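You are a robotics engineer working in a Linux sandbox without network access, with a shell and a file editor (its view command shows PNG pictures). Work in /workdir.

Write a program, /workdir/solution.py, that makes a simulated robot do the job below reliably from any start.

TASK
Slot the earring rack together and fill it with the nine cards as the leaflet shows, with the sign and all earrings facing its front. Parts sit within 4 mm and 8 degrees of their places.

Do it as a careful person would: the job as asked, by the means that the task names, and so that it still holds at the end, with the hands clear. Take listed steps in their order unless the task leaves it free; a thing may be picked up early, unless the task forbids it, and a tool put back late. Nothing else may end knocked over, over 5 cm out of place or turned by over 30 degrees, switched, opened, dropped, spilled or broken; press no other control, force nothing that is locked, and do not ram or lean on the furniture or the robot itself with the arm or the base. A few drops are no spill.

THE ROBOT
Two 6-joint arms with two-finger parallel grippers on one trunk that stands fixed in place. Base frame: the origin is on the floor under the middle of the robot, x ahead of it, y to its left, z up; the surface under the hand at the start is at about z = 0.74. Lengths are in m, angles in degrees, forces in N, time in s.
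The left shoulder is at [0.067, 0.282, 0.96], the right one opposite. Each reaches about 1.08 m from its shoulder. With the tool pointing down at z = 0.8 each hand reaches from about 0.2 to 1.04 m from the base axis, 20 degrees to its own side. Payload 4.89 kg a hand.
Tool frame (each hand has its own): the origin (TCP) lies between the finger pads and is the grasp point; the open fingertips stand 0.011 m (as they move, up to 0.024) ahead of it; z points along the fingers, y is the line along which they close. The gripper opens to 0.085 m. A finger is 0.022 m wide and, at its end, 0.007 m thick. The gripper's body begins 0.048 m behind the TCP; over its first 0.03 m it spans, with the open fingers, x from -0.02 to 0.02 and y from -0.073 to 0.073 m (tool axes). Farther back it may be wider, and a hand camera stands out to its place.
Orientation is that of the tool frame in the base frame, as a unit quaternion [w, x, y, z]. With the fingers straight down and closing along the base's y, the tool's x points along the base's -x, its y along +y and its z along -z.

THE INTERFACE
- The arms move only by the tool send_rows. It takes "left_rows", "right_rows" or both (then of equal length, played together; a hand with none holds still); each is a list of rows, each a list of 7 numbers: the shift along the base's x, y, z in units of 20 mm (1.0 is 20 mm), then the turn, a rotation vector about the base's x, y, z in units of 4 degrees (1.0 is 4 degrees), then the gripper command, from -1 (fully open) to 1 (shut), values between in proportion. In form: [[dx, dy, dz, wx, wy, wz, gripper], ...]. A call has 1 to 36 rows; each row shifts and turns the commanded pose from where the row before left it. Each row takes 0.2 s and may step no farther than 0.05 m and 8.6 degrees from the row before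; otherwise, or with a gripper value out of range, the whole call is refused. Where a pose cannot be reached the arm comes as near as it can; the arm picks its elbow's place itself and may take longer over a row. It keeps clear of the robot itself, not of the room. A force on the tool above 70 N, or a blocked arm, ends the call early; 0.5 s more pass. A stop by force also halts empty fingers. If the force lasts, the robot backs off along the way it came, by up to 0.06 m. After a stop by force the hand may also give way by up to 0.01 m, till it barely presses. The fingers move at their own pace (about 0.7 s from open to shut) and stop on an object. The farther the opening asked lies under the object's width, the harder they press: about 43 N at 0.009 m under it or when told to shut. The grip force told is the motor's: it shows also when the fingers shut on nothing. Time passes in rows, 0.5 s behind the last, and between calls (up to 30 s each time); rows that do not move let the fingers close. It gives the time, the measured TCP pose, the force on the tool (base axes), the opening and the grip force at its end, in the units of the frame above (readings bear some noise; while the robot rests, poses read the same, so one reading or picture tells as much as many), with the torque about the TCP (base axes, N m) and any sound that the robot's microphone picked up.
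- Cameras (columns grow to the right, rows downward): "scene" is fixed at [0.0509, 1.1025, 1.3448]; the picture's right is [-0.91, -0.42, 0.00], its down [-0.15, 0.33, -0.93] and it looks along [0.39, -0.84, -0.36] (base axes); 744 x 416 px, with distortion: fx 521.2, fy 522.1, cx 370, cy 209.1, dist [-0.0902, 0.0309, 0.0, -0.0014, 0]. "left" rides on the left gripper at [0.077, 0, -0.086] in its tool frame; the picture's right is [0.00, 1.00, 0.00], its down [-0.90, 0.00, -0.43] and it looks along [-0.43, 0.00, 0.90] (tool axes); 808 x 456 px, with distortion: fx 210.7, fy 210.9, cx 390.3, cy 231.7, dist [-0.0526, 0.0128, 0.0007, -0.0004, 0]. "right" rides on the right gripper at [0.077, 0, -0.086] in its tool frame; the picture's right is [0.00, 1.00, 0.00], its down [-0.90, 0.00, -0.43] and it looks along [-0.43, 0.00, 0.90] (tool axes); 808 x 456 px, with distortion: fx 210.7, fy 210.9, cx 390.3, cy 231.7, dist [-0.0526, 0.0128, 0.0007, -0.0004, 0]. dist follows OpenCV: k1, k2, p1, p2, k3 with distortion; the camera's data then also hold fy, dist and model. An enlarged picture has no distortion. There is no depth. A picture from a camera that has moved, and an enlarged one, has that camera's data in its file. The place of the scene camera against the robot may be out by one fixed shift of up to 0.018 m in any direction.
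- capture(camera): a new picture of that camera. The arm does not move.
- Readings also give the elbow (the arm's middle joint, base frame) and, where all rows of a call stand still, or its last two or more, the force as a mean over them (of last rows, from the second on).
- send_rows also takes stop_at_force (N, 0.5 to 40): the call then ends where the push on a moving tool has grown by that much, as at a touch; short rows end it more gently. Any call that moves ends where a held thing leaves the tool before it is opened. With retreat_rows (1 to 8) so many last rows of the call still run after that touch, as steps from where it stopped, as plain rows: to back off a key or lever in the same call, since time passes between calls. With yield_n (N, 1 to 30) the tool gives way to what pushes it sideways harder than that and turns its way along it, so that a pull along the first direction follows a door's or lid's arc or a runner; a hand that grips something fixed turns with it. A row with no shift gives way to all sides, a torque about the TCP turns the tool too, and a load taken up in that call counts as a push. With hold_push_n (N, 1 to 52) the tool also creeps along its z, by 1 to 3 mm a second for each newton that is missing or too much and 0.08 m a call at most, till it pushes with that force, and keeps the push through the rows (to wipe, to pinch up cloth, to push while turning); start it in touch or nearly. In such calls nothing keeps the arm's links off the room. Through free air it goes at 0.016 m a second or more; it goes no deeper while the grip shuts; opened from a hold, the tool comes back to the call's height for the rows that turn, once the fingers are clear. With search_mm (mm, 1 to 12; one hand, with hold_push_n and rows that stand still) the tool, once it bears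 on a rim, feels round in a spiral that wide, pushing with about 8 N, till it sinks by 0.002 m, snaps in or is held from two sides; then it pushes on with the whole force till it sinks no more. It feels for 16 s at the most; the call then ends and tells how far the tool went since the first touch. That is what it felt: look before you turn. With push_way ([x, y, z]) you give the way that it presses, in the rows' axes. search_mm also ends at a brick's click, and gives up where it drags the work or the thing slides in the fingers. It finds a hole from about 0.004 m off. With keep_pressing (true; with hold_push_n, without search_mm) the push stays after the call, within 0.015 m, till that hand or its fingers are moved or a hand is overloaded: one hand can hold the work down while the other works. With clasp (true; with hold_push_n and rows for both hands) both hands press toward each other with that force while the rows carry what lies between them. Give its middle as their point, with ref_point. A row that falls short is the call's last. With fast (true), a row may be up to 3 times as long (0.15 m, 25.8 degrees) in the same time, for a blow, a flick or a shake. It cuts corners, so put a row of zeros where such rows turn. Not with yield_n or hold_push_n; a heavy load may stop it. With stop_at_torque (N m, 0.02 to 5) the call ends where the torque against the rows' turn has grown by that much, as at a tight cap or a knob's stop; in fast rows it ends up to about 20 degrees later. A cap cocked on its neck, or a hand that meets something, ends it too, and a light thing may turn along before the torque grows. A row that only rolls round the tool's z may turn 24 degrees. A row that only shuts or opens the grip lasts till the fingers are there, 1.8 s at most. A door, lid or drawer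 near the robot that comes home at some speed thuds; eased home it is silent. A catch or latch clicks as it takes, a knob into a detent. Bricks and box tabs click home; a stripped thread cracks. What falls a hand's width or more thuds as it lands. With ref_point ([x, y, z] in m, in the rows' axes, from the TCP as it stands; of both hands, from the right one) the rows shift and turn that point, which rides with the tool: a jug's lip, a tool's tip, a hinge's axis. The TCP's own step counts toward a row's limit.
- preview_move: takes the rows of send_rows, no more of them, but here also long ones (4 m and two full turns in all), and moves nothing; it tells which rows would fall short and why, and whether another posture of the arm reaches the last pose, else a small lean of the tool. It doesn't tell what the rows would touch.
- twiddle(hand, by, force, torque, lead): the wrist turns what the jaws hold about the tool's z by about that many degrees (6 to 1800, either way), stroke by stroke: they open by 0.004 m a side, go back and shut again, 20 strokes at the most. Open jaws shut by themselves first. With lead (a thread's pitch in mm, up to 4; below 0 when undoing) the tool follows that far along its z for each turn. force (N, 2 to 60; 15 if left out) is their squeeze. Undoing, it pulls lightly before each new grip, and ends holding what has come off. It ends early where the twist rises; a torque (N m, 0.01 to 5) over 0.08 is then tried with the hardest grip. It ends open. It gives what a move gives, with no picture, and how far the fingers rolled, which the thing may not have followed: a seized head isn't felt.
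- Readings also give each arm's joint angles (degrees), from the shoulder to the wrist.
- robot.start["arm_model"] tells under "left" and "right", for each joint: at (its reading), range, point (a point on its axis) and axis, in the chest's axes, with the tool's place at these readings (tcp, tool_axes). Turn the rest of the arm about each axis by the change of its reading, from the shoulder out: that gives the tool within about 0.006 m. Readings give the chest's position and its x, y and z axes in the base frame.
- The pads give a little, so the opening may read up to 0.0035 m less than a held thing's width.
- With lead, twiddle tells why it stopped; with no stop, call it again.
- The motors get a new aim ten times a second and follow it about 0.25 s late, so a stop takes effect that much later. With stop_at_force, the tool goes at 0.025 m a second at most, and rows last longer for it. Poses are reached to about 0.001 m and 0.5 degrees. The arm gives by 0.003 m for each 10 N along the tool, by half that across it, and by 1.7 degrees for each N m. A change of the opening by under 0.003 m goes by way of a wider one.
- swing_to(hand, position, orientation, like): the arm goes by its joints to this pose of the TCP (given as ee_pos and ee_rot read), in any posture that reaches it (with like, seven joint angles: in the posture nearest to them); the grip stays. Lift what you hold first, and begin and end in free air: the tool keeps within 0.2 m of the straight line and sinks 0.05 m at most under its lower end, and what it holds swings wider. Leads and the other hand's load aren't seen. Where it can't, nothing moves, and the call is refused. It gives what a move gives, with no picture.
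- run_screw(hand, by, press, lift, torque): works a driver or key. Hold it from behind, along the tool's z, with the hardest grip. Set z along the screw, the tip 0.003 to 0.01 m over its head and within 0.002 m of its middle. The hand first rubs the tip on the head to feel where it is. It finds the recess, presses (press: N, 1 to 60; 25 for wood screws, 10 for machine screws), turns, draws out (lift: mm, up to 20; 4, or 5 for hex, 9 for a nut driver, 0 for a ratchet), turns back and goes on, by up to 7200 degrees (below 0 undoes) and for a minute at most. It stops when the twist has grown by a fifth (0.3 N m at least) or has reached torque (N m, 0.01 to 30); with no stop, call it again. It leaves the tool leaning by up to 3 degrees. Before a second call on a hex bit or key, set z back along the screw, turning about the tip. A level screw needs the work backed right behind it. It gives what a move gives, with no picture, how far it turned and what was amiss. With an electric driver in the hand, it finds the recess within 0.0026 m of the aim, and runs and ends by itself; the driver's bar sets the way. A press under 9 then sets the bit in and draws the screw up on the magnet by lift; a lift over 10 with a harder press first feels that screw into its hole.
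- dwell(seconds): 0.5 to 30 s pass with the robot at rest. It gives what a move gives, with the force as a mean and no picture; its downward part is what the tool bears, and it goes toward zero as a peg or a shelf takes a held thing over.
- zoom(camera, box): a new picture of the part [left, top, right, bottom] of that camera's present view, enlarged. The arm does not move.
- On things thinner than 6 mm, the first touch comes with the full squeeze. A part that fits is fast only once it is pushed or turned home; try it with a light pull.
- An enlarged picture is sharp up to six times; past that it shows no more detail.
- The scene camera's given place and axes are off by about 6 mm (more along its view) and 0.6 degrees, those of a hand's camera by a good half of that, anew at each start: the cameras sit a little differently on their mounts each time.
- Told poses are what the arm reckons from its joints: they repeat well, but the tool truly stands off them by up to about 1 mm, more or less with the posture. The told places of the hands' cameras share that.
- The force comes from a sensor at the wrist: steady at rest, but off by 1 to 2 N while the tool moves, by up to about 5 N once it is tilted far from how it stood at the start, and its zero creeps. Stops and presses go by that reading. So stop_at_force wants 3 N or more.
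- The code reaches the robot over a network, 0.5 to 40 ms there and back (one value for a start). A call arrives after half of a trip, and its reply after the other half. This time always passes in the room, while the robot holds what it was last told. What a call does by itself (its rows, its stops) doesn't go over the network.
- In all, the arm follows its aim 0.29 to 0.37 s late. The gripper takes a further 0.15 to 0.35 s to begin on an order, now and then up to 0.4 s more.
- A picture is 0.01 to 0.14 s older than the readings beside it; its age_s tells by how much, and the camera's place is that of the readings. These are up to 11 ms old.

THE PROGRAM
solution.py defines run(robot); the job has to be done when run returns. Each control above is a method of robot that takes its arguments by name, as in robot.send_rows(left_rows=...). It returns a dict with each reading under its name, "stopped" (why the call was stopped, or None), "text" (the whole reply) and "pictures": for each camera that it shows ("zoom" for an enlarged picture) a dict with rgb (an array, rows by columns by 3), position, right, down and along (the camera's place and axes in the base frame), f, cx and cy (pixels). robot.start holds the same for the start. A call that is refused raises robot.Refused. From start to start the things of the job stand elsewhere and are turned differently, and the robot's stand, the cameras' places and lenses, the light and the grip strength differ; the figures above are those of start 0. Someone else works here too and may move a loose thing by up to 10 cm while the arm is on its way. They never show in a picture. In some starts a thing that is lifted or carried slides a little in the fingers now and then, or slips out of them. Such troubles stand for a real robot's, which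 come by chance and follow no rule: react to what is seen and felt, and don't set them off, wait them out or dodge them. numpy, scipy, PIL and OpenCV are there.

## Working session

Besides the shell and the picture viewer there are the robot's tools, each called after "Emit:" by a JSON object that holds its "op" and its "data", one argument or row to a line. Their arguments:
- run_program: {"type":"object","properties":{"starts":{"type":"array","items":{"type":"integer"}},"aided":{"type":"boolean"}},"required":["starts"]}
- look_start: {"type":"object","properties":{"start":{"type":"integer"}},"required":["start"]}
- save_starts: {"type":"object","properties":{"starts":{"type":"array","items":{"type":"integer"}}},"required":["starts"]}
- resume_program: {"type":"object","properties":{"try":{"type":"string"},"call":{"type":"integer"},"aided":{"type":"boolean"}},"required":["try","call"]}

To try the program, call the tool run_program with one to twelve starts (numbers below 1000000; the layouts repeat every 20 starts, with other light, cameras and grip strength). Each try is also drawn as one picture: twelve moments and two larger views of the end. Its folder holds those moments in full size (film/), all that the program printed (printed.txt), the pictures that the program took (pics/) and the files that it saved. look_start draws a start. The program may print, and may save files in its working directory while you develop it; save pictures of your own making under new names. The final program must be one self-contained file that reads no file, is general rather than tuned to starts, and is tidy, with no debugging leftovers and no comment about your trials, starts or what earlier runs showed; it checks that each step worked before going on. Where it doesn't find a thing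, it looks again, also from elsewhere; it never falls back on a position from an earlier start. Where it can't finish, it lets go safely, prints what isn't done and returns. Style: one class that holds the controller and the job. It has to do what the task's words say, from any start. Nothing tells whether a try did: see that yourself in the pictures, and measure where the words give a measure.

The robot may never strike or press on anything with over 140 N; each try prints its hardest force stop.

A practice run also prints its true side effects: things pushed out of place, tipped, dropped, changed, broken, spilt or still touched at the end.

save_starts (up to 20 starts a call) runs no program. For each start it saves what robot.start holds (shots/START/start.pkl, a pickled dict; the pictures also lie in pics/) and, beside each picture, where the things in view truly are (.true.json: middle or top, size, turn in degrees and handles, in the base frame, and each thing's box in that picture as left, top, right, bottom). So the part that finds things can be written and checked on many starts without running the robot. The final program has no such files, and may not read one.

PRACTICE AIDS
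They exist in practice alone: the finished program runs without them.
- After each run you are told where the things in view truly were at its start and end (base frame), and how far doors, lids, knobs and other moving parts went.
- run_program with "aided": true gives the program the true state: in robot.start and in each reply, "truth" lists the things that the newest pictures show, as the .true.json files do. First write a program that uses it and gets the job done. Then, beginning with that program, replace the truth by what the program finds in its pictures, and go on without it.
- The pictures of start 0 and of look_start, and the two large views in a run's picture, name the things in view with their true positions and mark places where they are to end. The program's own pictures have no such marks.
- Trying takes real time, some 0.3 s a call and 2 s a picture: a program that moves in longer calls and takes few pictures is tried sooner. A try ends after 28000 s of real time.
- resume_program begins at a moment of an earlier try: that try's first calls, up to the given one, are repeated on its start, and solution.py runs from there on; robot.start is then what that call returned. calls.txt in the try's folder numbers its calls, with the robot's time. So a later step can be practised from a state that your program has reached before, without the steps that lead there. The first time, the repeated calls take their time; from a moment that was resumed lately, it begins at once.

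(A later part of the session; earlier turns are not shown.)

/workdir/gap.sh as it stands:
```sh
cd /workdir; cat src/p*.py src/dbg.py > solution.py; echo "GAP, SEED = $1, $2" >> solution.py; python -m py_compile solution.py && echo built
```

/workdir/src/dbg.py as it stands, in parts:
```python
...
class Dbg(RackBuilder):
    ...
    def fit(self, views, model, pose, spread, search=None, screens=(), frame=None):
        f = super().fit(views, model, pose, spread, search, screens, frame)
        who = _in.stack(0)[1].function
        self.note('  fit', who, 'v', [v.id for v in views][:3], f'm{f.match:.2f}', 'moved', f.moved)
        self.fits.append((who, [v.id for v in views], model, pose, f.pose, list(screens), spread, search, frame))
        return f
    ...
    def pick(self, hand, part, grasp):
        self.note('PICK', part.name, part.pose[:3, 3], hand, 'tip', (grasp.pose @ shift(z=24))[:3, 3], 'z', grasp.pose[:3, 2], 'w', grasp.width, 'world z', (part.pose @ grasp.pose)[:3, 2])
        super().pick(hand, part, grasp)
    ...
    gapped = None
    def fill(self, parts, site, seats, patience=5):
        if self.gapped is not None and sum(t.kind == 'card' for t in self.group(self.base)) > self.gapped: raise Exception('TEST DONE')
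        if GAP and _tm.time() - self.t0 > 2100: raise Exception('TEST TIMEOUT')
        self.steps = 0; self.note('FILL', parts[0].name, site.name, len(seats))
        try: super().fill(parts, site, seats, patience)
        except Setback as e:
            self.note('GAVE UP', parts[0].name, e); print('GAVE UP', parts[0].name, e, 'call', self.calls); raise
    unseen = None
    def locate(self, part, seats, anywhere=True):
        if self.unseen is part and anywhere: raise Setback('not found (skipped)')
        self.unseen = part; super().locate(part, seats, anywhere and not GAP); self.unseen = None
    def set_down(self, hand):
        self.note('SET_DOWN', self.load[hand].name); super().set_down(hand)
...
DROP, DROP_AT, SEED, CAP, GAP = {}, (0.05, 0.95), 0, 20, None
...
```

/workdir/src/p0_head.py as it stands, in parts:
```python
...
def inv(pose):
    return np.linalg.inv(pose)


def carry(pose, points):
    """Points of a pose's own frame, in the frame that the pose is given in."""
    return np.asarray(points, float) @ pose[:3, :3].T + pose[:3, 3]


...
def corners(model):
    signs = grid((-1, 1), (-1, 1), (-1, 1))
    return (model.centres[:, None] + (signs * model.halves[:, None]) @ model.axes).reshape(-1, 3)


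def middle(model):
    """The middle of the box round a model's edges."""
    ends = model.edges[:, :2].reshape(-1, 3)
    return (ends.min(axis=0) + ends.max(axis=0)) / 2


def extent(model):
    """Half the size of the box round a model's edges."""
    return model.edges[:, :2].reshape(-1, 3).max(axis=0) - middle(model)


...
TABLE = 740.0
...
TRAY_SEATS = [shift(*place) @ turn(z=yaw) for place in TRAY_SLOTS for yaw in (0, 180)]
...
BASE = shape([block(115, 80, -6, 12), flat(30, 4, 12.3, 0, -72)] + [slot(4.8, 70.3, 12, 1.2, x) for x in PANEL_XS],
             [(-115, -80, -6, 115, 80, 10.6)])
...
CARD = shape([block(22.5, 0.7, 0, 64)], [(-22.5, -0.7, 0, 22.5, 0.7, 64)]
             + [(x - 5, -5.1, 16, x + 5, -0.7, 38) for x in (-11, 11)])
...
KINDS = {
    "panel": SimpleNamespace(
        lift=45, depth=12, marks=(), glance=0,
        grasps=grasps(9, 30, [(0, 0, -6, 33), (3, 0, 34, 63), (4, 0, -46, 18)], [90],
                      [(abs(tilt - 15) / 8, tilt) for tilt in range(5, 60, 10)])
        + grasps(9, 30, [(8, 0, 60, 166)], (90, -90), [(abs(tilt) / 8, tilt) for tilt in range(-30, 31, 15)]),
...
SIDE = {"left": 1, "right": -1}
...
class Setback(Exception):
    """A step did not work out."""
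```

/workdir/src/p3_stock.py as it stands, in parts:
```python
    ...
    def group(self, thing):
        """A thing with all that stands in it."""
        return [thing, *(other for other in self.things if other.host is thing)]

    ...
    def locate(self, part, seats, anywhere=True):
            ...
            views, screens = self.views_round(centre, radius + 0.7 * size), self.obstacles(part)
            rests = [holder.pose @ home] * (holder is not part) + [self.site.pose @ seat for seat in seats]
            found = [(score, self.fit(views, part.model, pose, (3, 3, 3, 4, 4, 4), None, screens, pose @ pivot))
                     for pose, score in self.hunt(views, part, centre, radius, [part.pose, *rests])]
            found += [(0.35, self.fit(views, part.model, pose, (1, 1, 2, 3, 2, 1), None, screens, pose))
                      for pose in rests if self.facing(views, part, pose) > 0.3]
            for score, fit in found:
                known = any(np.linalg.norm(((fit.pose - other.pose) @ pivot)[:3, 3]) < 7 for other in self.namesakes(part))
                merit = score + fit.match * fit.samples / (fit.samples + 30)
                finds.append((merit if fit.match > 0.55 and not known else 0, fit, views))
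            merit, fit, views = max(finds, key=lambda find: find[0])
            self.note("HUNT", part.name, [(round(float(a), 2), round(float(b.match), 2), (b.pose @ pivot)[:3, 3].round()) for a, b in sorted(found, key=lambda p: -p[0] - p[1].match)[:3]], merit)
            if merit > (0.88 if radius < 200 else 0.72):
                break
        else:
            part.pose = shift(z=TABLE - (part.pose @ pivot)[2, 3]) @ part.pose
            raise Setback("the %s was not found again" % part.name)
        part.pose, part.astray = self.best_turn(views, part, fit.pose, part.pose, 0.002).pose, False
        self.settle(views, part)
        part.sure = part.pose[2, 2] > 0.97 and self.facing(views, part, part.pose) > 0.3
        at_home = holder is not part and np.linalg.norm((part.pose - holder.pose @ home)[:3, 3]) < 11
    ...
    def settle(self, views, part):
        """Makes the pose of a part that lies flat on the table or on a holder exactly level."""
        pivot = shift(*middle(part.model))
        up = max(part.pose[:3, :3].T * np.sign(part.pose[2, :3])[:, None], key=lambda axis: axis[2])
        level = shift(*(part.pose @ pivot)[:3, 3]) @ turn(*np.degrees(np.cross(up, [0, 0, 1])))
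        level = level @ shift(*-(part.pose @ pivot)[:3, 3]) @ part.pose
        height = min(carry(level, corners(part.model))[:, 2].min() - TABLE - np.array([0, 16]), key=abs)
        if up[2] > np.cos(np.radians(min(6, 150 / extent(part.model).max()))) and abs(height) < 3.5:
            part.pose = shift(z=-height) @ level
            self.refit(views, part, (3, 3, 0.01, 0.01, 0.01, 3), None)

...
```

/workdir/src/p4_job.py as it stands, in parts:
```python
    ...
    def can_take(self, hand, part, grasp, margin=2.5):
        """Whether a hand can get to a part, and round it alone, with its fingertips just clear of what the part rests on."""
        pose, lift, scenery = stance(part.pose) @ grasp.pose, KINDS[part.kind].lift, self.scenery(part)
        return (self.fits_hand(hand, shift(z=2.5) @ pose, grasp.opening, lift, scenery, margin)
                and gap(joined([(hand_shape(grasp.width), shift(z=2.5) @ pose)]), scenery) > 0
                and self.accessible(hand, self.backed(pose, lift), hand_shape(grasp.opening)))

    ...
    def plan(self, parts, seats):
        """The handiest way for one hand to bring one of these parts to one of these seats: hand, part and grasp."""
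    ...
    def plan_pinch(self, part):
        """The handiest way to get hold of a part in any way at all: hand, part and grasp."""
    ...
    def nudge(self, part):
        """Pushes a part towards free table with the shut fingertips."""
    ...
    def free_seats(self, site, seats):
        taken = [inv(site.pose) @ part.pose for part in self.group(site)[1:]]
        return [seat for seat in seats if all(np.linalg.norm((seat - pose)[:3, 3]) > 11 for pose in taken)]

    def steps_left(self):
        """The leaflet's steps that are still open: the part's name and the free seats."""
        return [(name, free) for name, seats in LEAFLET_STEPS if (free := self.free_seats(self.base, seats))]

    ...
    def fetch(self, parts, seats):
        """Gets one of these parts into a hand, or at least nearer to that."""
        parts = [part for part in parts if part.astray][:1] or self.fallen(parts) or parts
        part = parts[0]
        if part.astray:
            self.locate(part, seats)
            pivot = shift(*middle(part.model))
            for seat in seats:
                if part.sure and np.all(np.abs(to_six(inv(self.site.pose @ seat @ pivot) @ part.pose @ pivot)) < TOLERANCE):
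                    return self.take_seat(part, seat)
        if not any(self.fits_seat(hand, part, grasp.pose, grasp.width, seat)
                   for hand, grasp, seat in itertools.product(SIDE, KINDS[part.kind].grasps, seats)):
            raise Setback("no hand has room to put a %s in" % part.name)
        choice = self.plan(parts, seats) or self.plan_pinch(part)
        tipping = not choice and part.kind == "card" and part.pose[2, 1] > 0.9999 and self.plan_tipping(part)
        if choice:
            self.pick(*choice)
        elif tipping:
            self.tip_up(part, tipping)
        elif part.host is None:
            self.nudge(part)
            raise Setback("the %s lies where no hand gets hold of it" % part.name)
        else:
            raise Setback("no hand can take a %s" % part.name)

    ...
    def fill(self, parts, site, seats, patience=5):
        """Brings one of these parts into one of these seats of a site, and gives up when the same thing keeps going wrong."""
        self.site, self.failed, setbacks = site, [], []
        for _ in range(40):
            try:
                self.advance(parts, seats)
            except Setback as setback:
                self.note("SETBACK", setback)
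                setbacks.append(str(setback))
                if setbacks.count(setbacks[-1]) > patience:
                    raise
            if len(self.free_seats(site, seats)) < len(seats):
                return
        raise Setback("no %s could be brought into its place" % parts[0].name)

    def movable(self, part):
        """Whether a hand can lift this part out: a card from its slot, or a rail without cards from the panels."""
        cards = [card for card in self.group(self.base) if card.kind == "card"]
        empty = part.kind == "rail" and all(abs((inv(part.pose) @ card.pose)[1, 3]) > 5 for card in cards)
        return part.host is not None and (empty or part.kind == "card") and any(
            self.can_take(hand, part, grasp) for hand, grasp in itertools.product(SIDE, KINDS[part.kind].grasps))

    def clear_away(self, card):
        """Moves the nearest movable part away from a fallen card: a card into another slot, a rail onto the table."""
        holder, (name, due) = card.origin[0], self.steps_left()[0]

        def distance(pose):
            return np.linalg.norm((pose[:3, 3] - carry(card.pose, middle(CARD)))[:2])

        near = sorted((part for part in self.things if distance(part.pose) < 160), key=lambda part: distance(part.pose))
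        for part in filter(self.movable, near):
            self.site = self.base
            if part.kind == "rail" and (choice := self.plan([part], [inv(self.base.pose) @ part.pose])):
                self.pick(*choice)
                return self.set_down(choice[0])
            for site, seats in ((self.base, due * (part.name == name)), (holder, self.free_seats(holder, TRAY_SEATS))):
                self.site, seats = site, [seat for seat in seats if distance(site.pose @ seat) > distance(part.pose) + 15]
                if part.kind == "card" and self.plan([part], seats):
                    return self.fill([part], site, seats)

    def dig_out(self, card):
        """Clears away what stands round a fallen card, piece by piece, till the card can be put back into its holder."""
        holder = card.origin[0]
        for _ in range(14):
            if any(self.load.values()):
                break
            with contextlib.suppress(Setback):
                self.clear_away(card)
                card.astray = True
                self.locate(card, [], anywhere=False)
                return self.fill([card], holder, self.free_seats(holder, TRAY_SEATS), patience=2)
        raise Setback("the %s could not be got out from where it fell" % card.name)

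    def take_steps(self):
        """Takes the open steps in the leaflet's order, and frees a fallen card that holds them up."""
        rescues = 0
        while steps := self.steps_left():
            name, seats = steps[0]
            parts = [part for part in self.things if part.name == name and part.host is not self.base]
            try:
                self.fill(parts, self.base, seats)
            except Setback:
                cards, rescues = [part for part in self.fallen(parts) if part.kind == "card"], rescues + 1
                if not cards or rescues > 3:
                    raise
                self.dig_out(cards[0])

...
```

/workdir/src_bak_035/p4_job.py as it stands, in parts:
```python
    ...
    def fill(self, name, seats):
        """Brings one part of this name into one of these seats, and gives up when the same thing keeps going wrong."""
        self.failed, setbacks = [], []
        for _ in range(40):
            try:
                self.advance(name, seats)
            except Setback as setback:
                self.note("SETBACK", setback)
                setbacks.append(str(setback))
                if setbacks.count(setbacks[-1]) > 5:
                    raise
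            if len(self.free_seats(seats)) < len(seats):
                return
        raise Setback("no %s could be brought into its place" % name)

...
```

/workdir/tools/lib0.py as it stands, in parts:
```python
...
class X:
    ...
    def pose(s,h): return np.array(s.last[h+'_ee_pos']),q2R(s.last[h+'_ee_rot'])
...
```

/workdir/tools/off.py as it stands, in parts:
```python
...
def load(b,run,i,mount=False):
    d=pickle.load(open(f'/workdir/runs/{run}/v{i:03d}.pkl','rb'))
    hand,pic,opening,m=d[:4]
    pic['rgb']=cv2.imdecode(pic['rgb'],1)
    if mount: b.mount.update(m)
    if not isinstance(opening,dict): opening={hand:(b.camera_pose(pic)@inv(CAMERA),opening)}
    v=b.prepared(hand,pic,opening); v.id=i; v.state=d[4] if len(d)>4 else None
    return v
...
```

```bash
cd /workdir && echo 506; awk '/^\[309 /{f=1} /^\[314 /{exit} f' runs/036_start506/log.txt | grep -v "  fit" | cut -c1-220 | tail -12; for r in 512 517; do echo == $r; awk '/FORCED/{f=1} f' runs/036_start$r/log.txt | grep -v "  fit\|  play\|held\|VERIFY\|LOAD\|error\|TURNS\|File\|~~\|^  *[a-z]\|TEXT\|FILL\|skipped" | sed 's/array(//g; s/ tip .*//; s/), (.*)\] / /; s/ t[0-9]* r[0-9]*//' | cut -c1-130 | uniq -f1 | head -75; done
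```

```text
506
    try: super().assemble()
         ~~~~~~~~~~~~~~~~^^
  File "solution.py", line 1869, in assemble
    self.take_steps()
    ~~~~~~~~~~~~~~~^^
  File "solution.py", line 1851, in take_steps
    self.dig_out(cards[0])
    ~~~~~~~~~~~~^^^^^^^^^^
  File "solution.py", line 1837, in dig_out
    raise Setback("the %s could not be got out from where it fell" % card.name)
<run_path>.Setback: the black card could not be got out from where it fell

== 512
[195] FORCED DROP white card [-20.09 -23.15 142.  ]
[197]   TRUTH white earring card [683. -85. 786.] -18.0 65
[197] SETBACK the white card slipped out of the fingers
[208] HUNT white card [(0.15, 0.8, [681., -84., 789.]) 0.7791025000261077
[219] HUNT white card [(0.09, 0.89, [681., -86., 788.]) 0.7791025000261077
[219] SETBACK the white card was not found again
[219] PICK black card [732.66 -93.68 783.64] left
[233] pressed [ 0.18  0.56  0.53 -0.03 -0.14 -0.11]
[233] SEATED black card card holder [-72.  40.   0.]
[246] HUNT white card [(0.17, 0.85, [681., -84., 789.]) 0.8380909339114503
[257] HUNT white card [(0.11, 0.92, [681., -84., 789.]) 0.8380909339114503
[257] PICK black card [ 670.66 -109.17  783.41] left
[264]   TRUTH white earring card [687. -79. 780.] -21.0 63
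[273] pressed [ 0.07  0.14  0.59  0.25 -0.19 -0.14]
[273] SEATED black card card holder [  0. -40.   0.]
[286] HUNT white card [(0.23, 0.78, [685., -79., 783.]) 0.8928208732604981
[286] LOCATE white card [684.84 -78.42 783.22] y [-0.15  0.59  0.79] z [-0.5  -0.73  0.46] False False
[286] NUDGE right [ 678.87 -127.46  798.06] [16.5  28.58  0.  ] z [ 0.22 -0.13 -0.97] y [-0.5  -0.87 -0.  ]
[290]   TRUTH white earring card [687. -61. 775.] -22.0 68
[291] SETBACK the white card lies where no hand gets hold of it
[302] HUNT white card [(0.21, 0.79, [685., -61., 777.]) 0.8593642442307857
[313] HUNT white card [(0.15, 0.95, [685., -61., 777.]) 0.8593642442307857
[313] SETBACK the white card was not found again
[313] PICK rail [713.3  -15.9  831.46] right
[318] SET_DOWN rail
[322]   TRUTH slotted rail [401. 118. 752.] 14.0 0
[333] HUNT white card [(0.28, 0.85, [686., -61., 777.]) 0.979157381491854
[333] LOCATE white card [685.63 -60.79 777.14] y [-0.1   0.46  0.88] z [-0.45 -0.81  0.37] False False
[333] SETBACK no hand gets at the white card
[333] GAVE UP white card no hand gets at the white card
[333] PICK rail [723.06 -54.8  801.46] right
[338] SET_DOWN rail
[342]   TRUTH slotted rail [402. -79. 752.] -166.0 0
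[353] HUNT white card [(0.55, 0.86, [685., -61., 778.]))] 1.3035159858446272
[353] LOCATE white card [685.47 -60.69 777.98] y [-0.12  0.46  0.88] z [-0.45 -0.81  0.36] False False
[353] SETBACK no hand gets at the white card
[353] GAVE UP white card no hand gets at the white card
[353] PICK black card [794.94 -78.05 783.72] right
[366] pressed [-0.03  0.09 -0.03 -0.09 -0.21 -0.4 ]
[366] SEATED black card card holder [72. 40.  0.]
[367]   TRUTH black earring card [644. 145. 779.] -91.0 0
[379] HUNT white card [(0.55, 0.89, [686., -61., 778.]))] 1.3289713282433766
[379] LOCATE white card [685.61 -60.64 777.91] y [-0.11  0.46  0.88] z [-0.45 -0.82  0.36] False False
[379] SETBACK no hand gets at the white card
[379] GAVE UP white card no hand gets at the white card
[379] PICK rail [732.85 -93.75 771.72] right
[384]   TRUTH white earring card [684. -54. 761.] -33.0 90
[384] SET_DOWN rail
[388]   TRUTH slotted rail [481.  41. 752.] -166.0 0
[399] HUNT white card [(0.62, 0.96, [683., -55., 765.]))] 1.4540183148464236
[399] LOCATE white card [682.55 -54.8  764.9 ] y [ 0.01 -0.    1.  ] z [-0.55 -0.84  0.  ] False False
[399] TIP_UP left -1 [700.09 -28.03 764.82]
[407] TIPPED 0.5789473684210527 [-0.02  2.7  -0.32  0.64  1.28  5.38]
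[413] SETBACK the white card could not be taken by its raised edge
[425] HUNT white card [(0.61, 1.0, [683., -55., 765.]))] 1.4807031614870965
[425] LOCATE white card [682.65 -54.88 764.71] y [ 0. -0.  1.] z [-0.55 -0.84 -0.  ] False False
[425] TIP_UP left -1 [700.22 -28.13 764.71]
[434] TIPPED 0.5 [ 0.01  1.54 -0.89  0.5   0.06  5.45]
[448] HUNT white card [(0.61, 1.0, [683., -55., 765.]))] 1.4835854668154496
[448] LOCATE white card [682.68 -55.01 764.92] y [ 0.01 -0.    1.  ] z [-0.55 -0.84  0.  ] False False
[448] NUDGE right [ 682.68 -109.11  759.3 ] [ 0. 63.  0.] z [-0.  0. -1.] y [-0. -1.  0.]
[452]   TRUTH white earring card [676.  -4. 761.] -7.0 91
[453] SETBACK the white card lies where no hand gets hold of it
[465] HUNT white card [(0.58, 0.93, [675.,  -4., 763.]) 1.388003251819967
[465] LOCATE white card [675.26  -3.97 761.1 ] y [0. 0. 1.] z [-0.11 -0.99  0.  ] False False
[465] NUDGE right [690.27 -50.1  764.24] [-31.5   54.56   0.  ] z [-0.37  0.14 -0.92] y [-0.41  0.86  0.3 ]
[469]   TRUTH white earring card [664.   8. 765.] -2.0 95
[470]   TRUTH white earring card [662.   8. 761.] -2.0 90
[470] SETBACK the white card lies where no hand gets hold of it
[481] HUNT white card [(0.59, 0.89, [661.,   8., 764.]) 1.3608245484905157
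[481] LOCATE white card [661.41   7.91 761.1 ] y [0. 0. 1.] z [-0.04 -1.    0.  ] False False
[481] TIP_UP right 1 [662.54  39.89 761.1 ]
[486]   TRUTH white earring card [664.   8. 770.] -2.0 90
[488] TIPPED 0.5764705882352941 [-0.69 -1.67 -0.96  0.29 -0.25 -2.64]
[493]   TRUTH rack base [710. -48. 749.] 16.0 0
== 517
[205] FORCED DROP white card [ 16.47 -23.43 142.  ]
[207]   TRUTH white earring card [626.  11. 789.] 176.0 11
[207] SETBACK the white card slipped out of the fingers
[217] HUNT white card [(0.21, 0.79, [626.,   8., 787.]) 0.8058282862432667
[228] HUNT white card [(0.17, 0.88, [626.,   7., 787.]) 0.8090958572993768
[228] SETBACK the white card was not found again
[228] PICK white card [639.94 -15.35 812.18] right
[242] pressed [ 0.06 -0.4   0.7  -0.09 -0.19 -0.18]
[242] SEATED white card base [-64.  -8.  67.]
[243]   TRUTH white earring card [704. -16. 845.] 176.0 0
[256] HUNT white card [(0.25, 0.76, [626.,   8., 787.]) 0.8410788552052733
[266] HUNT white card [(0.18, 0.87, [626.,   7., 788.]) 0.8410788552052733
[266] PICK black card [642.84  24.34 782.21] left
[279] pressed [ 0.17 -0.08  0.44  0.13 -0.03  0.04]
[279] SEATED black card card holder [-72.  40.   0.]
[293] HUNT white card [(0.29, 0.79, [626.,   8., 787.]) 0.9369542090331807
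[293] LOCATE white card [625.95   7.72 786.98] y [-0.07 -0.98  0.2 ] z [0.02 0.2  0.98] False False
[293] NUDGE left [661.64  29.1  802.48] [-31.88  -8.54   0.  ] z [ 0.13 -0.48 -0.87] y [ 0.22 -0.84  0.5 ]
[298] SETBACK the white card lies where no hand gets hold of it
[310] HUNT white card [(0.17, 0.91, [625.,   7., 790.]) 0.9361550975987252
[310] LOCATE white card [625.47   7.15 790.12] y [-0.06 -0.98  0.19] z [0.02 0.19 0.98] False False
[310] SETBACK no hand gets at the white card
[310] NUDGE left [661.14  24.71 805.62] [-31.88  -8.54   0.  ] z [ 0.13 -0.48 -0.87] y [-0.22  0.84 -0.5 ]
[315] SETBACK the white card lies where no hand gets hold of it
[326] HUNT white card [(0.23, 0.79, [625.,   7., 788.]) 0.8687853234283852
[336] HUNT white card [(0.19, 0.88, [625.,   7., 789.]) 0.8883028064213746
[336] LOCATE white card [625.31   6.87 788.56] y [-0.07 -0.98  0.19] z [0.02 0.19 0.98] False False
[336] NUDGE left [665.63  23.68 804.06] [-31.88  -8.54   0.  ] z [ 0.13 -0.48 -0.87] y [ 0.22 -0.84  0.5 ]
[342] SETBACK the white card lies where no hand gets hold of it
[342] GAVE UP white card the white card lies where no hand gets hold of it
[342] PICK black card [578.34  28.29 783.5 ] left
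[358] pressed [ 0.1   0.14 -0.37  0.09 -0.24  0.01]
[358] SEATED black card base [  0. -48.  37.]
[372] HUNT white card [(0.25, 0.89, [625.,   7., 790.]) 0.9737893810242783
[372] LOCATE white card [625.49   7.28 790.03] y [-0.07 -0.98  0.21] z [0.01 0.21 0.98] False False
[372] SETBACK no hand gets at the white card
[372] GAVE UP white card no hand gets at the white card
[372] PICK black card [642.21  24.25 783.77] left
[386] pressed [ 0.43 -0.41 -0.61 -0.18 -0.01 -0.14]
[386] SEATED black card base [ 64. -48.  37.]
[399] HUNT white card [(0.28, 0.9, [626.,   8., 789.]))] 1.0283585139223046
[399] LOCATE white card [625.89   7.89 788.53] y [-0.07 -0.98  0.2 ] z [0.02 0.2  0.98] False False
[399] NUDGE left [660.02  26.34 807.91] [-31.88  -8.54   0.  ] z [-0.18 -0.54 -0.82] y [ 0.96  0.1  -0.27]
[404] SETBACK the white card lies where no hand gets hold of it
[415] HUNT white card [(0.17, 0.91, [625.,   7., 790.]) 0.9252989205292294
[415] LOCATE white card [625.47   7.35 790.33] y [-0.06 -0.98  0.2 ] z [0.02 0.2  0.98] False False
[415] NUDGE left [656.54  27.64 802.33] [-31.88  -8.54   0.  ] z [ 0. -0. -1.] y [0.5  0.87 0.  ]
[419]   TRUTH white earring card [626.   6. 790.] 176.0 3
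[420] SETBACK the white card lies where no hand gets hold of it
[431] HUNT white card [(0.21, 0.69, [625.,   7., 788.]))] 0.7834371072404525
[441] HUNT white card [(0.13, 0.87, [625.,   7., 789.]) 0.8088415072244757
[441] SETBACK the white card was not found again
[441] PICK black card [578.34  28.21 783.5 ] left
[455] pressed [ 0.25  0.36  0.63  0.19 -0.05  0.25]
[455] SEATED black card base [  0. -48.  37.]
[469] HUNT white card [(0.21, 0.88, [625.,   7., 790.]) 0.9265820980072021
[469] LOCATE white card [625.4    7.05 790.43] y [-0.06 -0.97  0.21] z [0.01 0.21 0.98] False False
[469] SETBACK no hand gets at the white card
[469] GAVE UP white card no hand gets at the white card
[469] PICK black card [642.2   24.09 783.74] left
[483] pressed [ 0.1   0.08 -0.86  0.05 -0.01 -0.1 ]
[483] SEATED black card base [ 64. -48.  37.]
[496] HUNT white card [(0.3, 0.81, [626.,   7., 787.]))] 0.9709233135678047
[496] LOCATE white card [625.93   7.35 786.88] y [-0.07 -0.97  0.23] z [0.02 0.23 0.97] False False
[496] NUDGE left [655.09  27.07 798.88] [-31.88  -8.54   0.  ] z [ 0. -0. -1.] y [0.5  0.87 0.  ]
[500] SETBACK the white card lies where no hand gets hold of it
[511] HUNT white card [(0.22, 0.75, [626.,   7., 788.]) 0.8234149038791656
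[521] HUNT white card [(0.16, 0.91, [625.,   7., 789.]) 0.8576084557380385
[521] SETBACK the white card was not found again
[521] PICK black card [578.35  28.16 783.58] left
[535] pressed [ 0.16  0.26 -0.39  0.07 -0.18 -0.  ]
[535] SEATED black card base [  0. -48.  37.]
[549] HUNT white card [(0.22, 0.74, [626.,   7., 788.]) 0.8090517966016646
[559] HUNT white card [(0.16, 0.91, [625.,   6., 788.]) 0.8462178443020921
[559] PICK black card [642.19  24.09 783.48] left
```

```bash
cd /workdir && echo 506; grep -E "^\[3(09|1[0-3]) " runs/036_start506/log.txt | grep -v "  fit" | cut -c1-220 | tail -9; echo 512;  grep -E "^\[(48[89]|49[0-9]|5[0-9][0-9]) " runs/036_start512/log.txt | grep -v "  fit\|held\|TURNS\|skipped" | sed 's/array(//g; s/ t[0-9]* r[0-9]*//' | cut -c1-200 | head -60;  grep -E "^\[(399|40[0-9]|41[0-3]) " runs/036_start512/log.txt | grep -v "  fit\|held\|TURNS\|skipped" | sed 's/array(//g; s/ t[0-9]* r[0-9]*//' | cut -c1-200
```

```text
506
[309 t911 r1019] HUNT black card [(0.17, 0.79, array([ 759., -135.,  789.])), (0.16, 0.72, array([ 759., -122.,  793.])), (0.18, 0.63, array([ 762., -129.,  787.]))] 0.7744754020984356
[309 t911 r1020] PICK rail [580.93   7.56 800.49] left tip [0. 0. 7.] z [ 0.  0. -1.] w 22 world z [ 0. -0. -1.]
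[312 t939 r1036]   play l 12 {'stop_at_force': 7} err [ -1.67  -1.87 -12.25   0.54   0.2   -0.45] F [ 0.  -0.4  1.5] T [ 0.05 -0.05  0.  ] w42.3/10.9 stopped in row 10 (left hand): the force on the tool changed by as muc
[313 t940 r1038] FILL black card card holder 4
[313 t940 r1038] PICK black card [573.05 -67.69 782.6 ] left tip [ 0.  0. 50.] z [ 0.  0. -1.] w 1.4 world z [-0.02  0.02 -1.  ]
512
[488] TIPPED 0.5764705882352941 [-0.69 -1.67 -0.96  0.29 -0.25 -2.64]
[490]   play l 11 {'stop_at_force': 5} err [ 0.19  1.97  0.48 -0.01 -0.16 -0.53] F [-0.3  2.6 -0.9] T [-0.25 -0.06 -0.25] w20.0/0.0 
[491]   play l 1  err [ 0.19  1.97  0.48 -0.01 -0.23 -0.68] F [-0.1  2.2 -0.8] T [-0.21 -0.04 -0.2 ] w1.1/0.0 
[492]   play r 8  err [-0.55  0.38  0.44 -0.    0.   -0.  ] F [0.7 1.  1.4] T [-0.22  0.04  0.11] w1.1/0.0 
[493]   play l 7  err [-0.51  1.84  1.51 -0.01 -0.38 -0.61] F [ 2.4  2.5 -1.9] T [-0.16 -0.05 -0.12] w1.1/0.0 
[493]   TRUTH rack base [710. -48. 749.] 16.0 0
[493]   TRUTH stepped side panel [624. -73. 846.] 16.0 3
[493]   TRUTH stepped side panel [792. -24. 846.] 16.0 0
[494]   play l 9 {'stop_at_force': 10} err [-0.29  1.83  0.73 -0.01 -0.16 -0.53] F [ 0.6  3.  -1.4] T [-0.27 -0.04 -0.32] w1.1/0.0 
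[496]   play l 60  err [-0.98 -2.09  0.2  -0.26  0.   -0.42] F [-0.3  1.7  1. ] T [-0.07  0.12 -0.09] w1.1/0.0 
[497]   play r 29  err [ 1.02  0.84  0.66  0.36  0.15 -0.31] F [-0.5  0.9  0.6] T [-0.13 -0.02 -0.04] w1.1/0.0 
[499] EXAMINE white card 0.69 [ 1.47  0.52 -2.13 -0.81 -2.74 -0.1 ]
[501]   play l 54  err [-1.34  1.04  0.73  0.08  0.   -0.45] F [-0.3  0.5  1.2] T [ 0.04  0.03 -0.02] w1.1/0.0 
[502]   play r 34  err [-0.12  0.26  0.75  0.26  0.19 -0.26] F [-0.1  0.2  1.5] T [-0.19  0.03  0.03] w1.1/16.7 
[503]   play r 6  err [-0.44  0.49  0.25  0.35  0.38 -0.18] F [0.1 0.1 1.7] T [-0.18  0.03  0.06] w1.1/16.7 
[504] HANDOVER right 0.96 [-0.55 -0.47 -0.14  0.16 -0.21 -0.68] grasp [   0.   -0.   74. -180.    0.    0.] tools [[  0.1   -0.6   -0.8 ]
[505]   play r 13 {'stop_at_force': 5} err [-0.46  0.25  0.02  0.33  0.2  -0.29] F [-0.1  0.2  1.7] T [-0.22  0.    0.03] w1.1/16.7 
[506]   play r 1  err [-0.47  0.35  0.03  0.33  0.2  -0.29] F [-0.6  0.6  1.8] T [-0.23 -0.01  0.01] w1.1/1.1 
[507]   play l 1  err [-1.25  0.95  0.8   0.08  0.   -0.45] F [-0.6 -0.2  1.8] T [0.16 0.01 0.03] w10.8/1.1 
[508]   play l 10  err [-1.26  1.02  0.95  0.04  0.13 -0.37] F [-0.5  0.   1.5] T [0.1  0.01 0.01] w10.8/1.1 
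[511]   play r 1  err [-0.1  0.1  0.5  0.   0.   0. ] F [0.6 0.1 0. ] T [ 0.01  0.06 -0.01] w10.8/16.7 
[511]   TRUTH white earring card [610. 143. 784.] 89.0 15
[511]   play r 68  err [  0.59  -0.25 -14.38   0.14   0.29  -0.26] F [0.6 0.1 0. ] T [ 0.01  0.06 -0.01] w10.8/16.7 
[511] SETBACK the white card slipped out of the fingers
[522] HUNT white card [(0.28, 0.71, [608., 134., 788.])), (0.31, 0.68, [608., 142., 787.])), (0.29, 0.67, [608., 138., 787.]))] 0.8759219226890436
[532] HUNT white card [(0.22, 0.68, [610., 134., 779.])), (0.24, 0.59, [610., 144., 789.])), (0.21, 0.62, [611., 155., 794.]))] 0.8759219226890436
[532] SETBACK the white card was not found again
[542] HUNT white card [(0.28, 0.85, [607., 142., 783.])), (0.3, 0.72, [608., 140., 791.])), (0.29, 0.7, [608., 136., 788.]))] 0.9977818990266452
[542] LOCATE white card [606.71 142.33 782.69] y [-1.    0.02  0.02] z [ 0.02 -0.24  0.97] False False
[542] Traceback (most recent call last):
[399] HUNT white card [(0.62, 0.96, [683., -55., 765.]))] 1.4540183148464236
[399] LOCATE white card [682.55 -54.8  764.9 ] y [ 0.01 -0.    1.  ] z [-0.55 -0.84  0.  ] False False
[399] FILL white card card holder 2
[399] TIP_UP left -1 [700.09 -28.03 764.82]
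[402]   play l 4 {'stop_at_force': 10} err [-0.64  0.59  0.85 -0.04  0.35 -0.28] F [-0.4 -1.2  2.5] T [ 0.3  -0.17 -0.07] w0.0/20.5 
[405]   play l 20 {'stop_at_force': 3.5} err [-0.36  0.85  1.16  0.25  0.15 -0.53] F [-0.6 -1.5  2.2] T [ 0.3  -0.17 -0.07] w0.0/20.5 
[407] TIPPED 0.5789473684210527 [-0.02  2.7  -0.32  0.64  1.28  5.38]
[409]   play r 11 {'stop_at_force': 5} err [-1.74 -0.74  0.56  0.32 -0.03  0.11] F [2.1 1.5 2.4] T [-0.23 -0.04  0.28] w0.0/20.0 
[410]   play r 1  err [-1.83 -0.71  0.52  0.32 -0.03  0.11] F [1.9 1.7 2.5] T [-0.25 -0.06  0.28] w0.0/0.0 
[411]   play r 1  err [-1.83 -0.71  0.52  0.32 -0.03  0.11] F [1.9 1.7 2.3] T [-0.27 -0.05  0.29] w0.0/20.0 
[413] SETBACK the white card could not be taken by its raised edge
```

```bash
cd /workdir && python3 - <<'P'
def sub(s,old,new):
    assert s.count(old)==1,(s.count(old),old)
    return s.replace(old,new)
s=open('src/p4_job.py').read()
s=sub(s,'def fill(self, parts, site, seats, patience=5):','def fill(self, parts, site, seats):')
s=sub(s,'setbacks.count(setbacks[-1]) > patience','setbacks.count(setbacks[-1]) > 5')
s=sub(s,'''            self.nudge(part)
''','''            self.nudge(part)
            self.locate(part, seats)
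''')
a=s.index('    def movable'); b=s.index('    def take_steps')
s=s[:a]+'''    def movable(self, part):
        """Whether a hand can lift this part out: a card from its slot, or a rail without cards from the panels."""
        cards = [card for card in self.group(self.base) if card.kind == "card"]
        empty = part.kind == "rail" and all(abs((inv(part.pose) @ card.pose)[1, 3]) > 5 for card in cards)
        return (empty or part.kind == "card") and any(
            self.can_take(hand, part, grasp) for hand, grasp in itertools.product(SIDE, KINDS[part.kind].grasps))

    def clear_away(self, card):
        """Moves the nearest movable card or rail away from a fallen card; tells whether there is one."""
        holder, (name, due) = card.origin[0], self.steps_left()[0]

        def distance(pose):
            return np.linalg.norm((pose[:3, 3] - carry(card.pose, middle(CARD)))[:2])

        host = min((self.base, holder), key=lambda thing: distance(thing.pose))
        near = sorted((part for part in self.group(host) if distance(part.pose) < 160), key=lambda part: distance(part.pose))
        for part in filter(self.movable, near):
            self.site = self.base
            if part.kind == "rail" and (choice := self.plan([part], [inv(host.pose) @ part.pose])):
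                self.pick(*choice)
                self.set_down(choice[0])
                return True
            refuges = [(self.base, due)] * (host is holder and part.name == name) + [(holder, self.free_seats(holder, TRAY_SEATS))]
            for site, seats in refuges if part.kind == "card" else ():
                self.site, seats = site, [seat for seat in seats if distance(site.pose @ seat) > distance(part.pose) + 15]
                if self.plan([part], seats):
                    self.fill([part], site, seats)
                    return True
        return False

    def dig_out(self, card):
        """Clears away what stands round a fallen card, piece by piece, till the card can be put back into its holder."""
        holder, attempts = card.origin[0], 0
        for _ in range(16):
            if attempts > 2 or any(self.load.values()):
                break
            with contextlib.suppress(Setback):
                if self.clear_away(card):
                    card.astray = True
                    self.locate(card, [], anywhere=False)
                    if not self.plan_pinch(card):
                        continue
                attempts += 1
                return self.fill([card], holder, self.free_seats(holder, TRAY_SEATS))
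        raise Setback("the %s could not be got out from where it fell" % card.name)

'''+s[b:]
open('src/p4_job.py','w').write(s)

s=open('src/p3_stock.py').read()
s=sub(s,'''                merit = score + fit.match * fit.samples / (fit.samples + 30)
''','''                remoteness = min(np.linalg.norm(((fit.pose @ pivot)[:3, 3] - lost)[:2]) / 2000, 0.1)
                merit = score + fit.match * fit.samples / (fit.samples + 30) - remoteness
''')
s=sub(s,'if merit > (0.88 if radius < 200 else 0.72):','if merit > (0.86 if anywhere and radius < 200 else 0.69):')
s=sub(s,'''        height = min(carry(level, corners(part.model))[:, 2].min() - TABLE - np.array([0, 16]), key=abs)
''','''        over_base = np.all(np.abs((inv(self.base.pose) @ level @ pivot)[:2, 3]) < extent(BASE)[:2])
        height = min(carry(level, corners(part.model))[:, 2].min() - TABLE - np.array([0, 18 if over_base else 16]), key=abs)
''')
s=sub(s,'lies flat on the table or on a holder exactly level','lies flat on the table, the base or a holder exactly level')
open('src/p3_stock.py','w').write(s)
s=open('src/dbg.py').read()
s=sub(s,'seats, patience=5)','seats)'); s=sub(s,'seats, patience)','seats)')
s=sub(s,'anywhere and not GAP','anywhere')
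s=sub(s,"> 2100: raise","> 1800: raise")
open('src/dbg.py','w').write(s)
P
grep -h "HUNT" runs/03[134]_*/log.txt runs/02[5-9]_*/log.txt | awk '{print $NF}' | sort -n | awk '{printf "%.2f ", $1}'
```

```text
0.00 0.00 0.00 0.00 0.00 0.00 0.00 0.00 0.00 0.00 0.00 0.00 0.00 0.00 0.00 0.00 0.00 0.00 0.00 0.00 0.00 0.00 0.00 0.00 0.00 0.00 0.00 0.00 0.00 0.00 0.00 0.00 0.00 0.00 0.00 0.00 0.00 0.00 0.00 0.00 0.00 0.00 0.00 0.00 0.00 0.00 0.00 0.00 0.00 0.00 0.62 0.69 0.71 0.73 0.73 0.73 0.73 0.76 0.77 0.78 0.80 0.80 0.80 0.81 0.82 0.82 0.82 0.82 0.82 0.82 0.86 0.86 0.87 0.87 0.88 0.88 0.88 0.88 0.89 0.89 0.89 0.89 0.91 0.91 0.91 0.91 0.93 0.94 0.94 0.94 0.95 0.96 0.96 0.97 0.98 0.98 0.98 0.98 0.99 0.99 0.99 1.01 1.01 1.02 1.02 1.02 1.02 1.03 1.03 1.03 1.04 1.04 1.05 1.06 1.06 1.06 1.07 1.07 1.07 1.07 1.07 1.07 1.08 1.09 1.09 1.09 1.09 1.09 1.10 1.10 1.10 1.11 1.11 1.11 1.11 1.12 1.12 1.12 1.12 1.12 1.12 1.12 1.12 1.13 1.13 1.14 1.14 1.15 1.16 1.16 1.16 1.16 1.16 1.17 1.18 1.18 1.18 1.18 1.19 1.19 1.20 1.20 1.21 1.23 1.23 1.23 1.24 1.24 1.24 1.24 1.24 1.25 1.26 1.26 1.27 1.27 1.27 1.28 1.29 1.30 1.31 1.31 1.32 1.32 1.33 1.34 1.34 1.34 1.34 1.34 1.34 1.34 1.35 1.36 1.36 1.37 1.37 1.37 1.38 1.39 1.40 1.40 1.41 1.42 1.43 1.43 1.43 1.44 1.44 1.44 1.44 1.46 1.47 1.48 1.49 1.49 1.50 1.50 1.50 1.50 1.50 1.50 1.51 1.53 1.53 1.53 1.55 1.56 1.56 1.57 1.58 1.60 1.60 1.60 1.60 
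```

```bash
cd /workdir && export OMP_NUM_THREADS=1; (timeout 200 python3 -u /tmp/d1.py 033_start322 "card.pose=frm((631.5,-48.57,819.5),(-0.64,-0.05,-0.76),(-0.53,-0.69,0.49))" > /tmp/o1 2>&1 ) & (timeout 200 python3 -u /tmp/d1.py 033_start331 "card.pose=frm((423.47,173.27,761.1),(0,0,1),(-1,0,0))" > /tmp/o2 2>&1 ); wait; uniq /tmp/o1 | cut -c1-150 | tail; echo; uniq /tmp/o2 | tail -20; sh gap.sh "(1,6)" 2
```

```text
[ 26.46 -25.02  72.88 -47.32 -38.34  18.81]
  pick left black card [ -0. -48.  37.] 19
    PLACE left black card card holder [-72.  40.   0.]
  pick right black card [ 47.63 -43.16  57.16] 25

[-53.95 243.44  15.8   57.   -85.61 -85.73]
  pick left brown card [-92.16 240.92   1.52] 23
    PLACE left brown card card holder [  0. -40.   0.]
  pick left black card [ 32.35 348.78   1.36] 27
    PLACE left black card base [  0. -48.  37.]
  pick left white card [-17.01 213.5    1.31] 29
    PLACE left white card card holder [-72.  40.   0.]
   >>> nudge left [-99.55 273.46  18.99] [127.28 -53.33  -0.12]
built
```

Emit:
{"op": "run_program", "data": {
  "starts": [523,528,534,539],
  "aided": true
}}

```text
start 523: the program ran to its end; ended at 723 s after 246 calls; force stops 0; side effects: none; picture: runs/037_start523/film.png
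truly, at the start (base frame, m): rack base middle [0.649, -0.04, 0.749], turned 102.0 degrees; stepped side panel middle [0.745, 0.233, 0.846], turned -87.0 degrees; stepped side panel middle [0.748, 0.179, 0.846], turned -87.0 degrees; slotted rail middle [0.345, -0.136, 0.751], turned -64.0 degrees; black earring card middle [0.397, 0.128, 0.779], turned -72.0 degrees; black earring card middle [0.457, 0.072, 0.779], turned -72.0 degrees; black earring card middle [0.45, 0.221, 0.779], turned -72.0 degrees; slotted rail middle [0.516, -0.36, 0.751], turned -95.0 degrees; white earring card middle [0.374, 0.196, 0.779], turned -72.0 degrees; white earring card middle [0.435, 0.14, 0.779], turned -72.0 degrees; white earring card middle [0.495, 0.085, 0.779], turned -72.0 degrees; slotted rail middle [0.605, -0.3, 0.751], turned -101.0 degrees; brown earring card middle [0.419, 0.059, 0.779], turned -72.0 degrees; brown earring card middle [0.412, 0.209, 0.779], turned -72.0 degrees; brown earring card middle [0.473, 0.153, 0.779], turned -72.0 degrees; green sign middle [0.699, -0.375, 0.769], turned -79.0 degrees
truly, at the end (base frame, m): rack base middle [0.649, -0.04, 0.749], turned 102.0 degrees; stepped side panel middle [0.632, 0.043, 0.846], turned 102.0 degrees; stepped side panel middle [0.666, -0.123, 0.846], turned 102.0 degrees; slotted rail middle [0.696, -0.03, 0.782], turned -78.0 degrees; black earring card middle [0.45, 0.222, 0.779], turned -72.0 degrees; black earring card middle [0.687, 0.033, 0.815], turned 102.0 degrees; black earring card middle [0.687, -0.076, 0.796], turned 87.0 degrees; slotted rail middle [0.657, -0.038, 0.812], turned -78.0 degrees; white earring card middle [0.374, 0.196, 0.779], turned -72.0 degrees; white earring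 card middle [0.435, 0.14, 0.779], turned -72.0 degrees; white earring card middle [0.495, 0.085, 0.779], turned -72.0 degrees; slotted rail middle [0.618, -0.046, 0.842], turned -78.0 degrees; brown earring card middle [0.419, 0.06, 0.779], turned -72.0 degrees; brown earring card middle [0.412, 0.209, 0.779], turned -72.0 degrees; brown earring card middle [0.473, 0.153, 0.779], turned -72.0 degrees; green sign middle [0.699, -0.375, 0.769], turned -79.0 degrees
GAVE UP black card no hand gets at the black card call 216
GAVE UP black card no hand gets at the black card call 244
GAVE UP black card no hand gets at the black card call 244
GAVE UP black card no hand gets at the black card call 244
Not finished: the black card could not be got out from where it fell. Not in place: black card, white card, brown card, sign.
t 723.1 pics 81 real 1460

start 528: the program ran to its end; ended at 1364 s after 445 calls; force stops 0; side effects: none; picture: runs/037_start528/film.png
truly, at the start (base frame, m): rack base middle [0.662, -0.071, 0.749], turned 102.0 degrees; stepped side panel middle [0.908, 0.114, 0.846], turned -56.0 degrees; stepped side panel middle [0.937, 0.069, 0.846], turned -56.0 degrees; slotted rail middle [0.615, -0.352, 0.751], turned -70.0 degrees; black earring card middle [0.592, 0.233, 0.779], turned -114.0 degrees; black earring card middle [0.6, 0.151, 0.779], turned -114.0 degrees; black earring card middle [0.695, 0.266, 0.779], turned -114.0 degrees; slotted rail middle [0.47, -0.258, 0.751], turned 67.0 degrees; white earring card middle [0.621, 0.299, 0.779], turned -114.0 degrees; white earring card middle [0.629, 0.217, 0.779], turned -114.0 degrees; white earring card middle [0.636, 0.135, 0.779], turned -114.0 degrees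; slotted rail middle [0.718, -0.367, 0.751], turned -84.0 degrees; brown earring card middle [0.563, 0.167, 0.779], turned -114.0 degrees; brown earring card middle [0.658, 0.282, 0.779], turned -114.0 degrees; brown earring card middle [0.665, 0.2, 0.779], turned -114.0 degrees; green sign middle [0.798, -0.404, 0.769], turned -84.0 degrees
truly, at the end (base frame, m): rack base middle [0.662, -0.071, 0.749], turned 102.0 degrees; stepped side panel middle [0.644, 0.012, 0.846], turned 102.0 degrees; stepped side panel middle [0.681, -0.154, 0.846], turned 102.0 degrees; slotted rail middle [0.632, -0.078, 0.842], turned -78.0 degrees; black earring card middle [0.713, -0.06, 0.815], turned 102.0 degrees; black earring card middle [0.699, 0.002, 0.815], turned 103.0 degrees; black earring card middle [0.694, 0.266, 0.779], turned -114.0 degrees; slotted rail middle [0.67, -0.069, 0.812], turned 103.0 degrees; white earring card middle [0.621, 0.299, 0.779], turned -114.0 degrees; white earring card middle [0.629, 0.217, 0.779], turned -114.0 degrees; white earring card middle [0.636, 0.135, 0.779], turned -114.0 degrees; slotted rail middle [0.71, -0.061, 0.782], turned -78.0 degrees; brown earring card middle [0.563, 0.167, 0.779], turned -114.0 degrees; brown earring card middle [0.658, 0.282, 0.779], turned -114.0 degrees; brown earring card middle [0.665, 0.2, 0.779], turned -114.0 degrees; green sign middle [0.798, -0.404, 0.769], turned -84.0 degrees
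GAVE UP black card no hand gets at the black card call 197
Not finished: TEST DONE. Not in place: black card, white card, brown card, sign.
t 1364.2 pics 141 real 1754

start 534: the program ran to its end; ended at 1244 s after 390 calls; force stops 0; side effects: none; picture: runs/037_start534/film.png
truly, at the start (base frame, m): rack base middle [0.533, -0.066, 0.749], turned 156.0 degrees; stepped side panel middle [0.998, 0.217, 0.846], turned -111.0 degrees; stepped side panel middle [0.978, 0.166, 0.846], turned -111.0 degrees; slotted rail middle [0.773, -0.338, 0.751], turned -92.0 degrees; black earring card middle [0.736, 0.218, 0.779], turned -109.0 degrees; black earring card middle [0.751, 0.137, 0.779], turned -109.0 degrees; black earring card middle [0.835, 0.261, 0.779], turned -109.0 degrees; slotted rail middle [0.716, -0.365, 0.751], turned -85.0 degrees; white earring card middle [0.759, 0.287, 0.779], turned -109.0 degrees; white earring card middle [0.774, 0.206, 0.779], turned -109.0 degrees; white earring card middle [0.789, 0.125, 0.779], turned -109.0 degrees; slotted rail middle [0.598, -0.332, 0.751], turned 77.0 degrees; brown earring card middle [0.713, 0.15, 0.779], turned -109.0 degrees; brown earring card middle [0.797, 0.274, 0.779], turned -109.0 degrees; brown earring card middle [0.812, 0.193, 0.779], turned -109.0 degrees; green sign middle [0.867, -0.24, 0.769], turned -88.0 degrees
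truly, at the end (base frame, m): rack base middle [0.533, -0.066, 0.749], turned 156.0 degrees; stepped side panel middle [0.61, -0.101, 0.846], turned 156.0 degrees; stepped side panel middle [0.455, -0.031, 0.846], turned 156.0 degrees; slotted rail middle [0.536, -0.059, 0.812], turned -24.0 degrees; black earring card middle [0.565, -0.054, 0.79], turned 156.0 degrees; black earring card middle [0.496, 0.007, 0.815], turned 156.0 degrees; black earring card middle [0.835, 0.261, 0.779], turned -108.0 degrees; slotted rail middle [0.553, -0.022, 0.782], turned -24.0 degrees; white earring card middle [0.759, 0.286, 0.779], turned -108.0 degrees; white earring card middle [0.774, 0.205, 0.779], turned -108.0 degrees; white earring card middle [0.789, 0.125, 0.779], turned -108.0 degrees; slotted rail middle [0.52, -0.096, 0.842], turned 156.0 degrees; brown earring card middle [0.714, 0.15, 0.779], turned -108.0 degrees; brown earring card middle [0.797, 0.274, 0.779], turned -108.0 degrees; brown earring card middle [0.812, 0.193, 0.779], turned -108.0 degrees; green sign middle [0.867, -0.24, 0.769], turned -88.0 degrees
GAVE UP black card not found (skipped) call 390
GAVE UP black card not found (skipped) call 390
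GAVE UP black card not found (skipped) call 390
GAVE UP black card not found (skipped) call 390
Not finished: the black card could not be got out from where it fell. Not in place: black card, white card, brown card, sign.
The left hand is not clear: the left hand has no free way.
The right hand is not clear: the right hand has no free way.
t 1243.8 pics 149 real 1585

start 539: the program ran to its end; ended at 1413 s after 446 calls; force stops 0; side effects: none; picture: runs/037_start539/film.png
truly, at the start (base frame, m): rack base middle [0.649, 0.034, 0.749], turned -22.0 degrees; stepped side panel middle [0.821, 0.291, 0.846], turned -77.0 degrees; stepped side panel middle [0.833, 0.239, 0.846], turned -77.0 degrees; slotted rail middle [0.432, -0.204, 0.751], turned -92.0 degrees; black earring card middle [0.549, 0.3, 0.779], turned -85.0 degrees; black earring card middle [0.595, 0.232, 0.779], turned -85.0 degrees; black earring card middle [0.623, 0.379, 0.779], turned -85.0 degrees; slotted rail middle [0.565, -0.289, 0.751], turned -62.0 degrees; white earring card middle [0.543, 0.372, 0.779], turned -85.0 degrees; white earring card middle [0.589, 0.304, 0.779], turned -85.0 degrees; white earring card middle [0.634, 0.235, 0.779], turned -85.0 degrees; slotted rail middle [0.665, -0.247, 0.751], turned -88.0 degrees; brown earring card middle [0.555, 0.229, 0.779], turned -85.0 degrees; brown earring card middle [0.583, 0.375, 0.779], turned -85.0 degrees; brown earring card middle [0.629, 0.307, 0.779], turned -85.0 degrees; green sign middle [0.76, -0.288, 0.769], turned -79.0 degrees
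truly, at the end (base frame, m): rack base middle [0.649, 0.034, 0.749], turned -23.0 degrees; stepped side panel middle [0.57, 0.066, 0.846], turned -23.0 degrees; stepped side panel middle [0.727, 0.001, 0.846], turned -23.0 degrees; slotted rail middle [0.402, -0.241, 0.752], turned 158.0 degrees; black earring card middle [0.623, 0.378, 0.779], turned -85.0 degrees; black earring card middle [0.549, 0.3, 0.779], turned -85.0 degrees; black earring card middle [0.595, 0.232, 0.779], turned -85.0 degrees; slotted rail middle [0.403, 0.081, 0.752], turned 158.0 degrees; white earring card middle [0.543, 0.372, 0.779], turned -85.0 degrees; white earring card middle [0.589, 0.304, 0.779], turned -85.0 degrees; white earring card middle [0.634, 0.235, 0.779], turned -85.0 degrees; slotted rail middle [0.401, -0.08, 0.752], turned 157.0 degrees; brown earring card middle [0.555, 0.229, 0.779], turned -85.0 degrees; brown earring card middle [0.583, 0.375, 0.779], turned -85.0 degrees; brown earring card middle [0.628, 0.307, 0.779], turned -85.0 degrees; green sign middle [0.76, -0.288, 0.769], turned -79.0 degrees
GAVE UP black card no hand gets at the black card call 226
Not finished: TEST TIMEOUT. Not in place: rail, black card, white card, brown card, sign.
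t 1413.2 pics 149 real 1858
```

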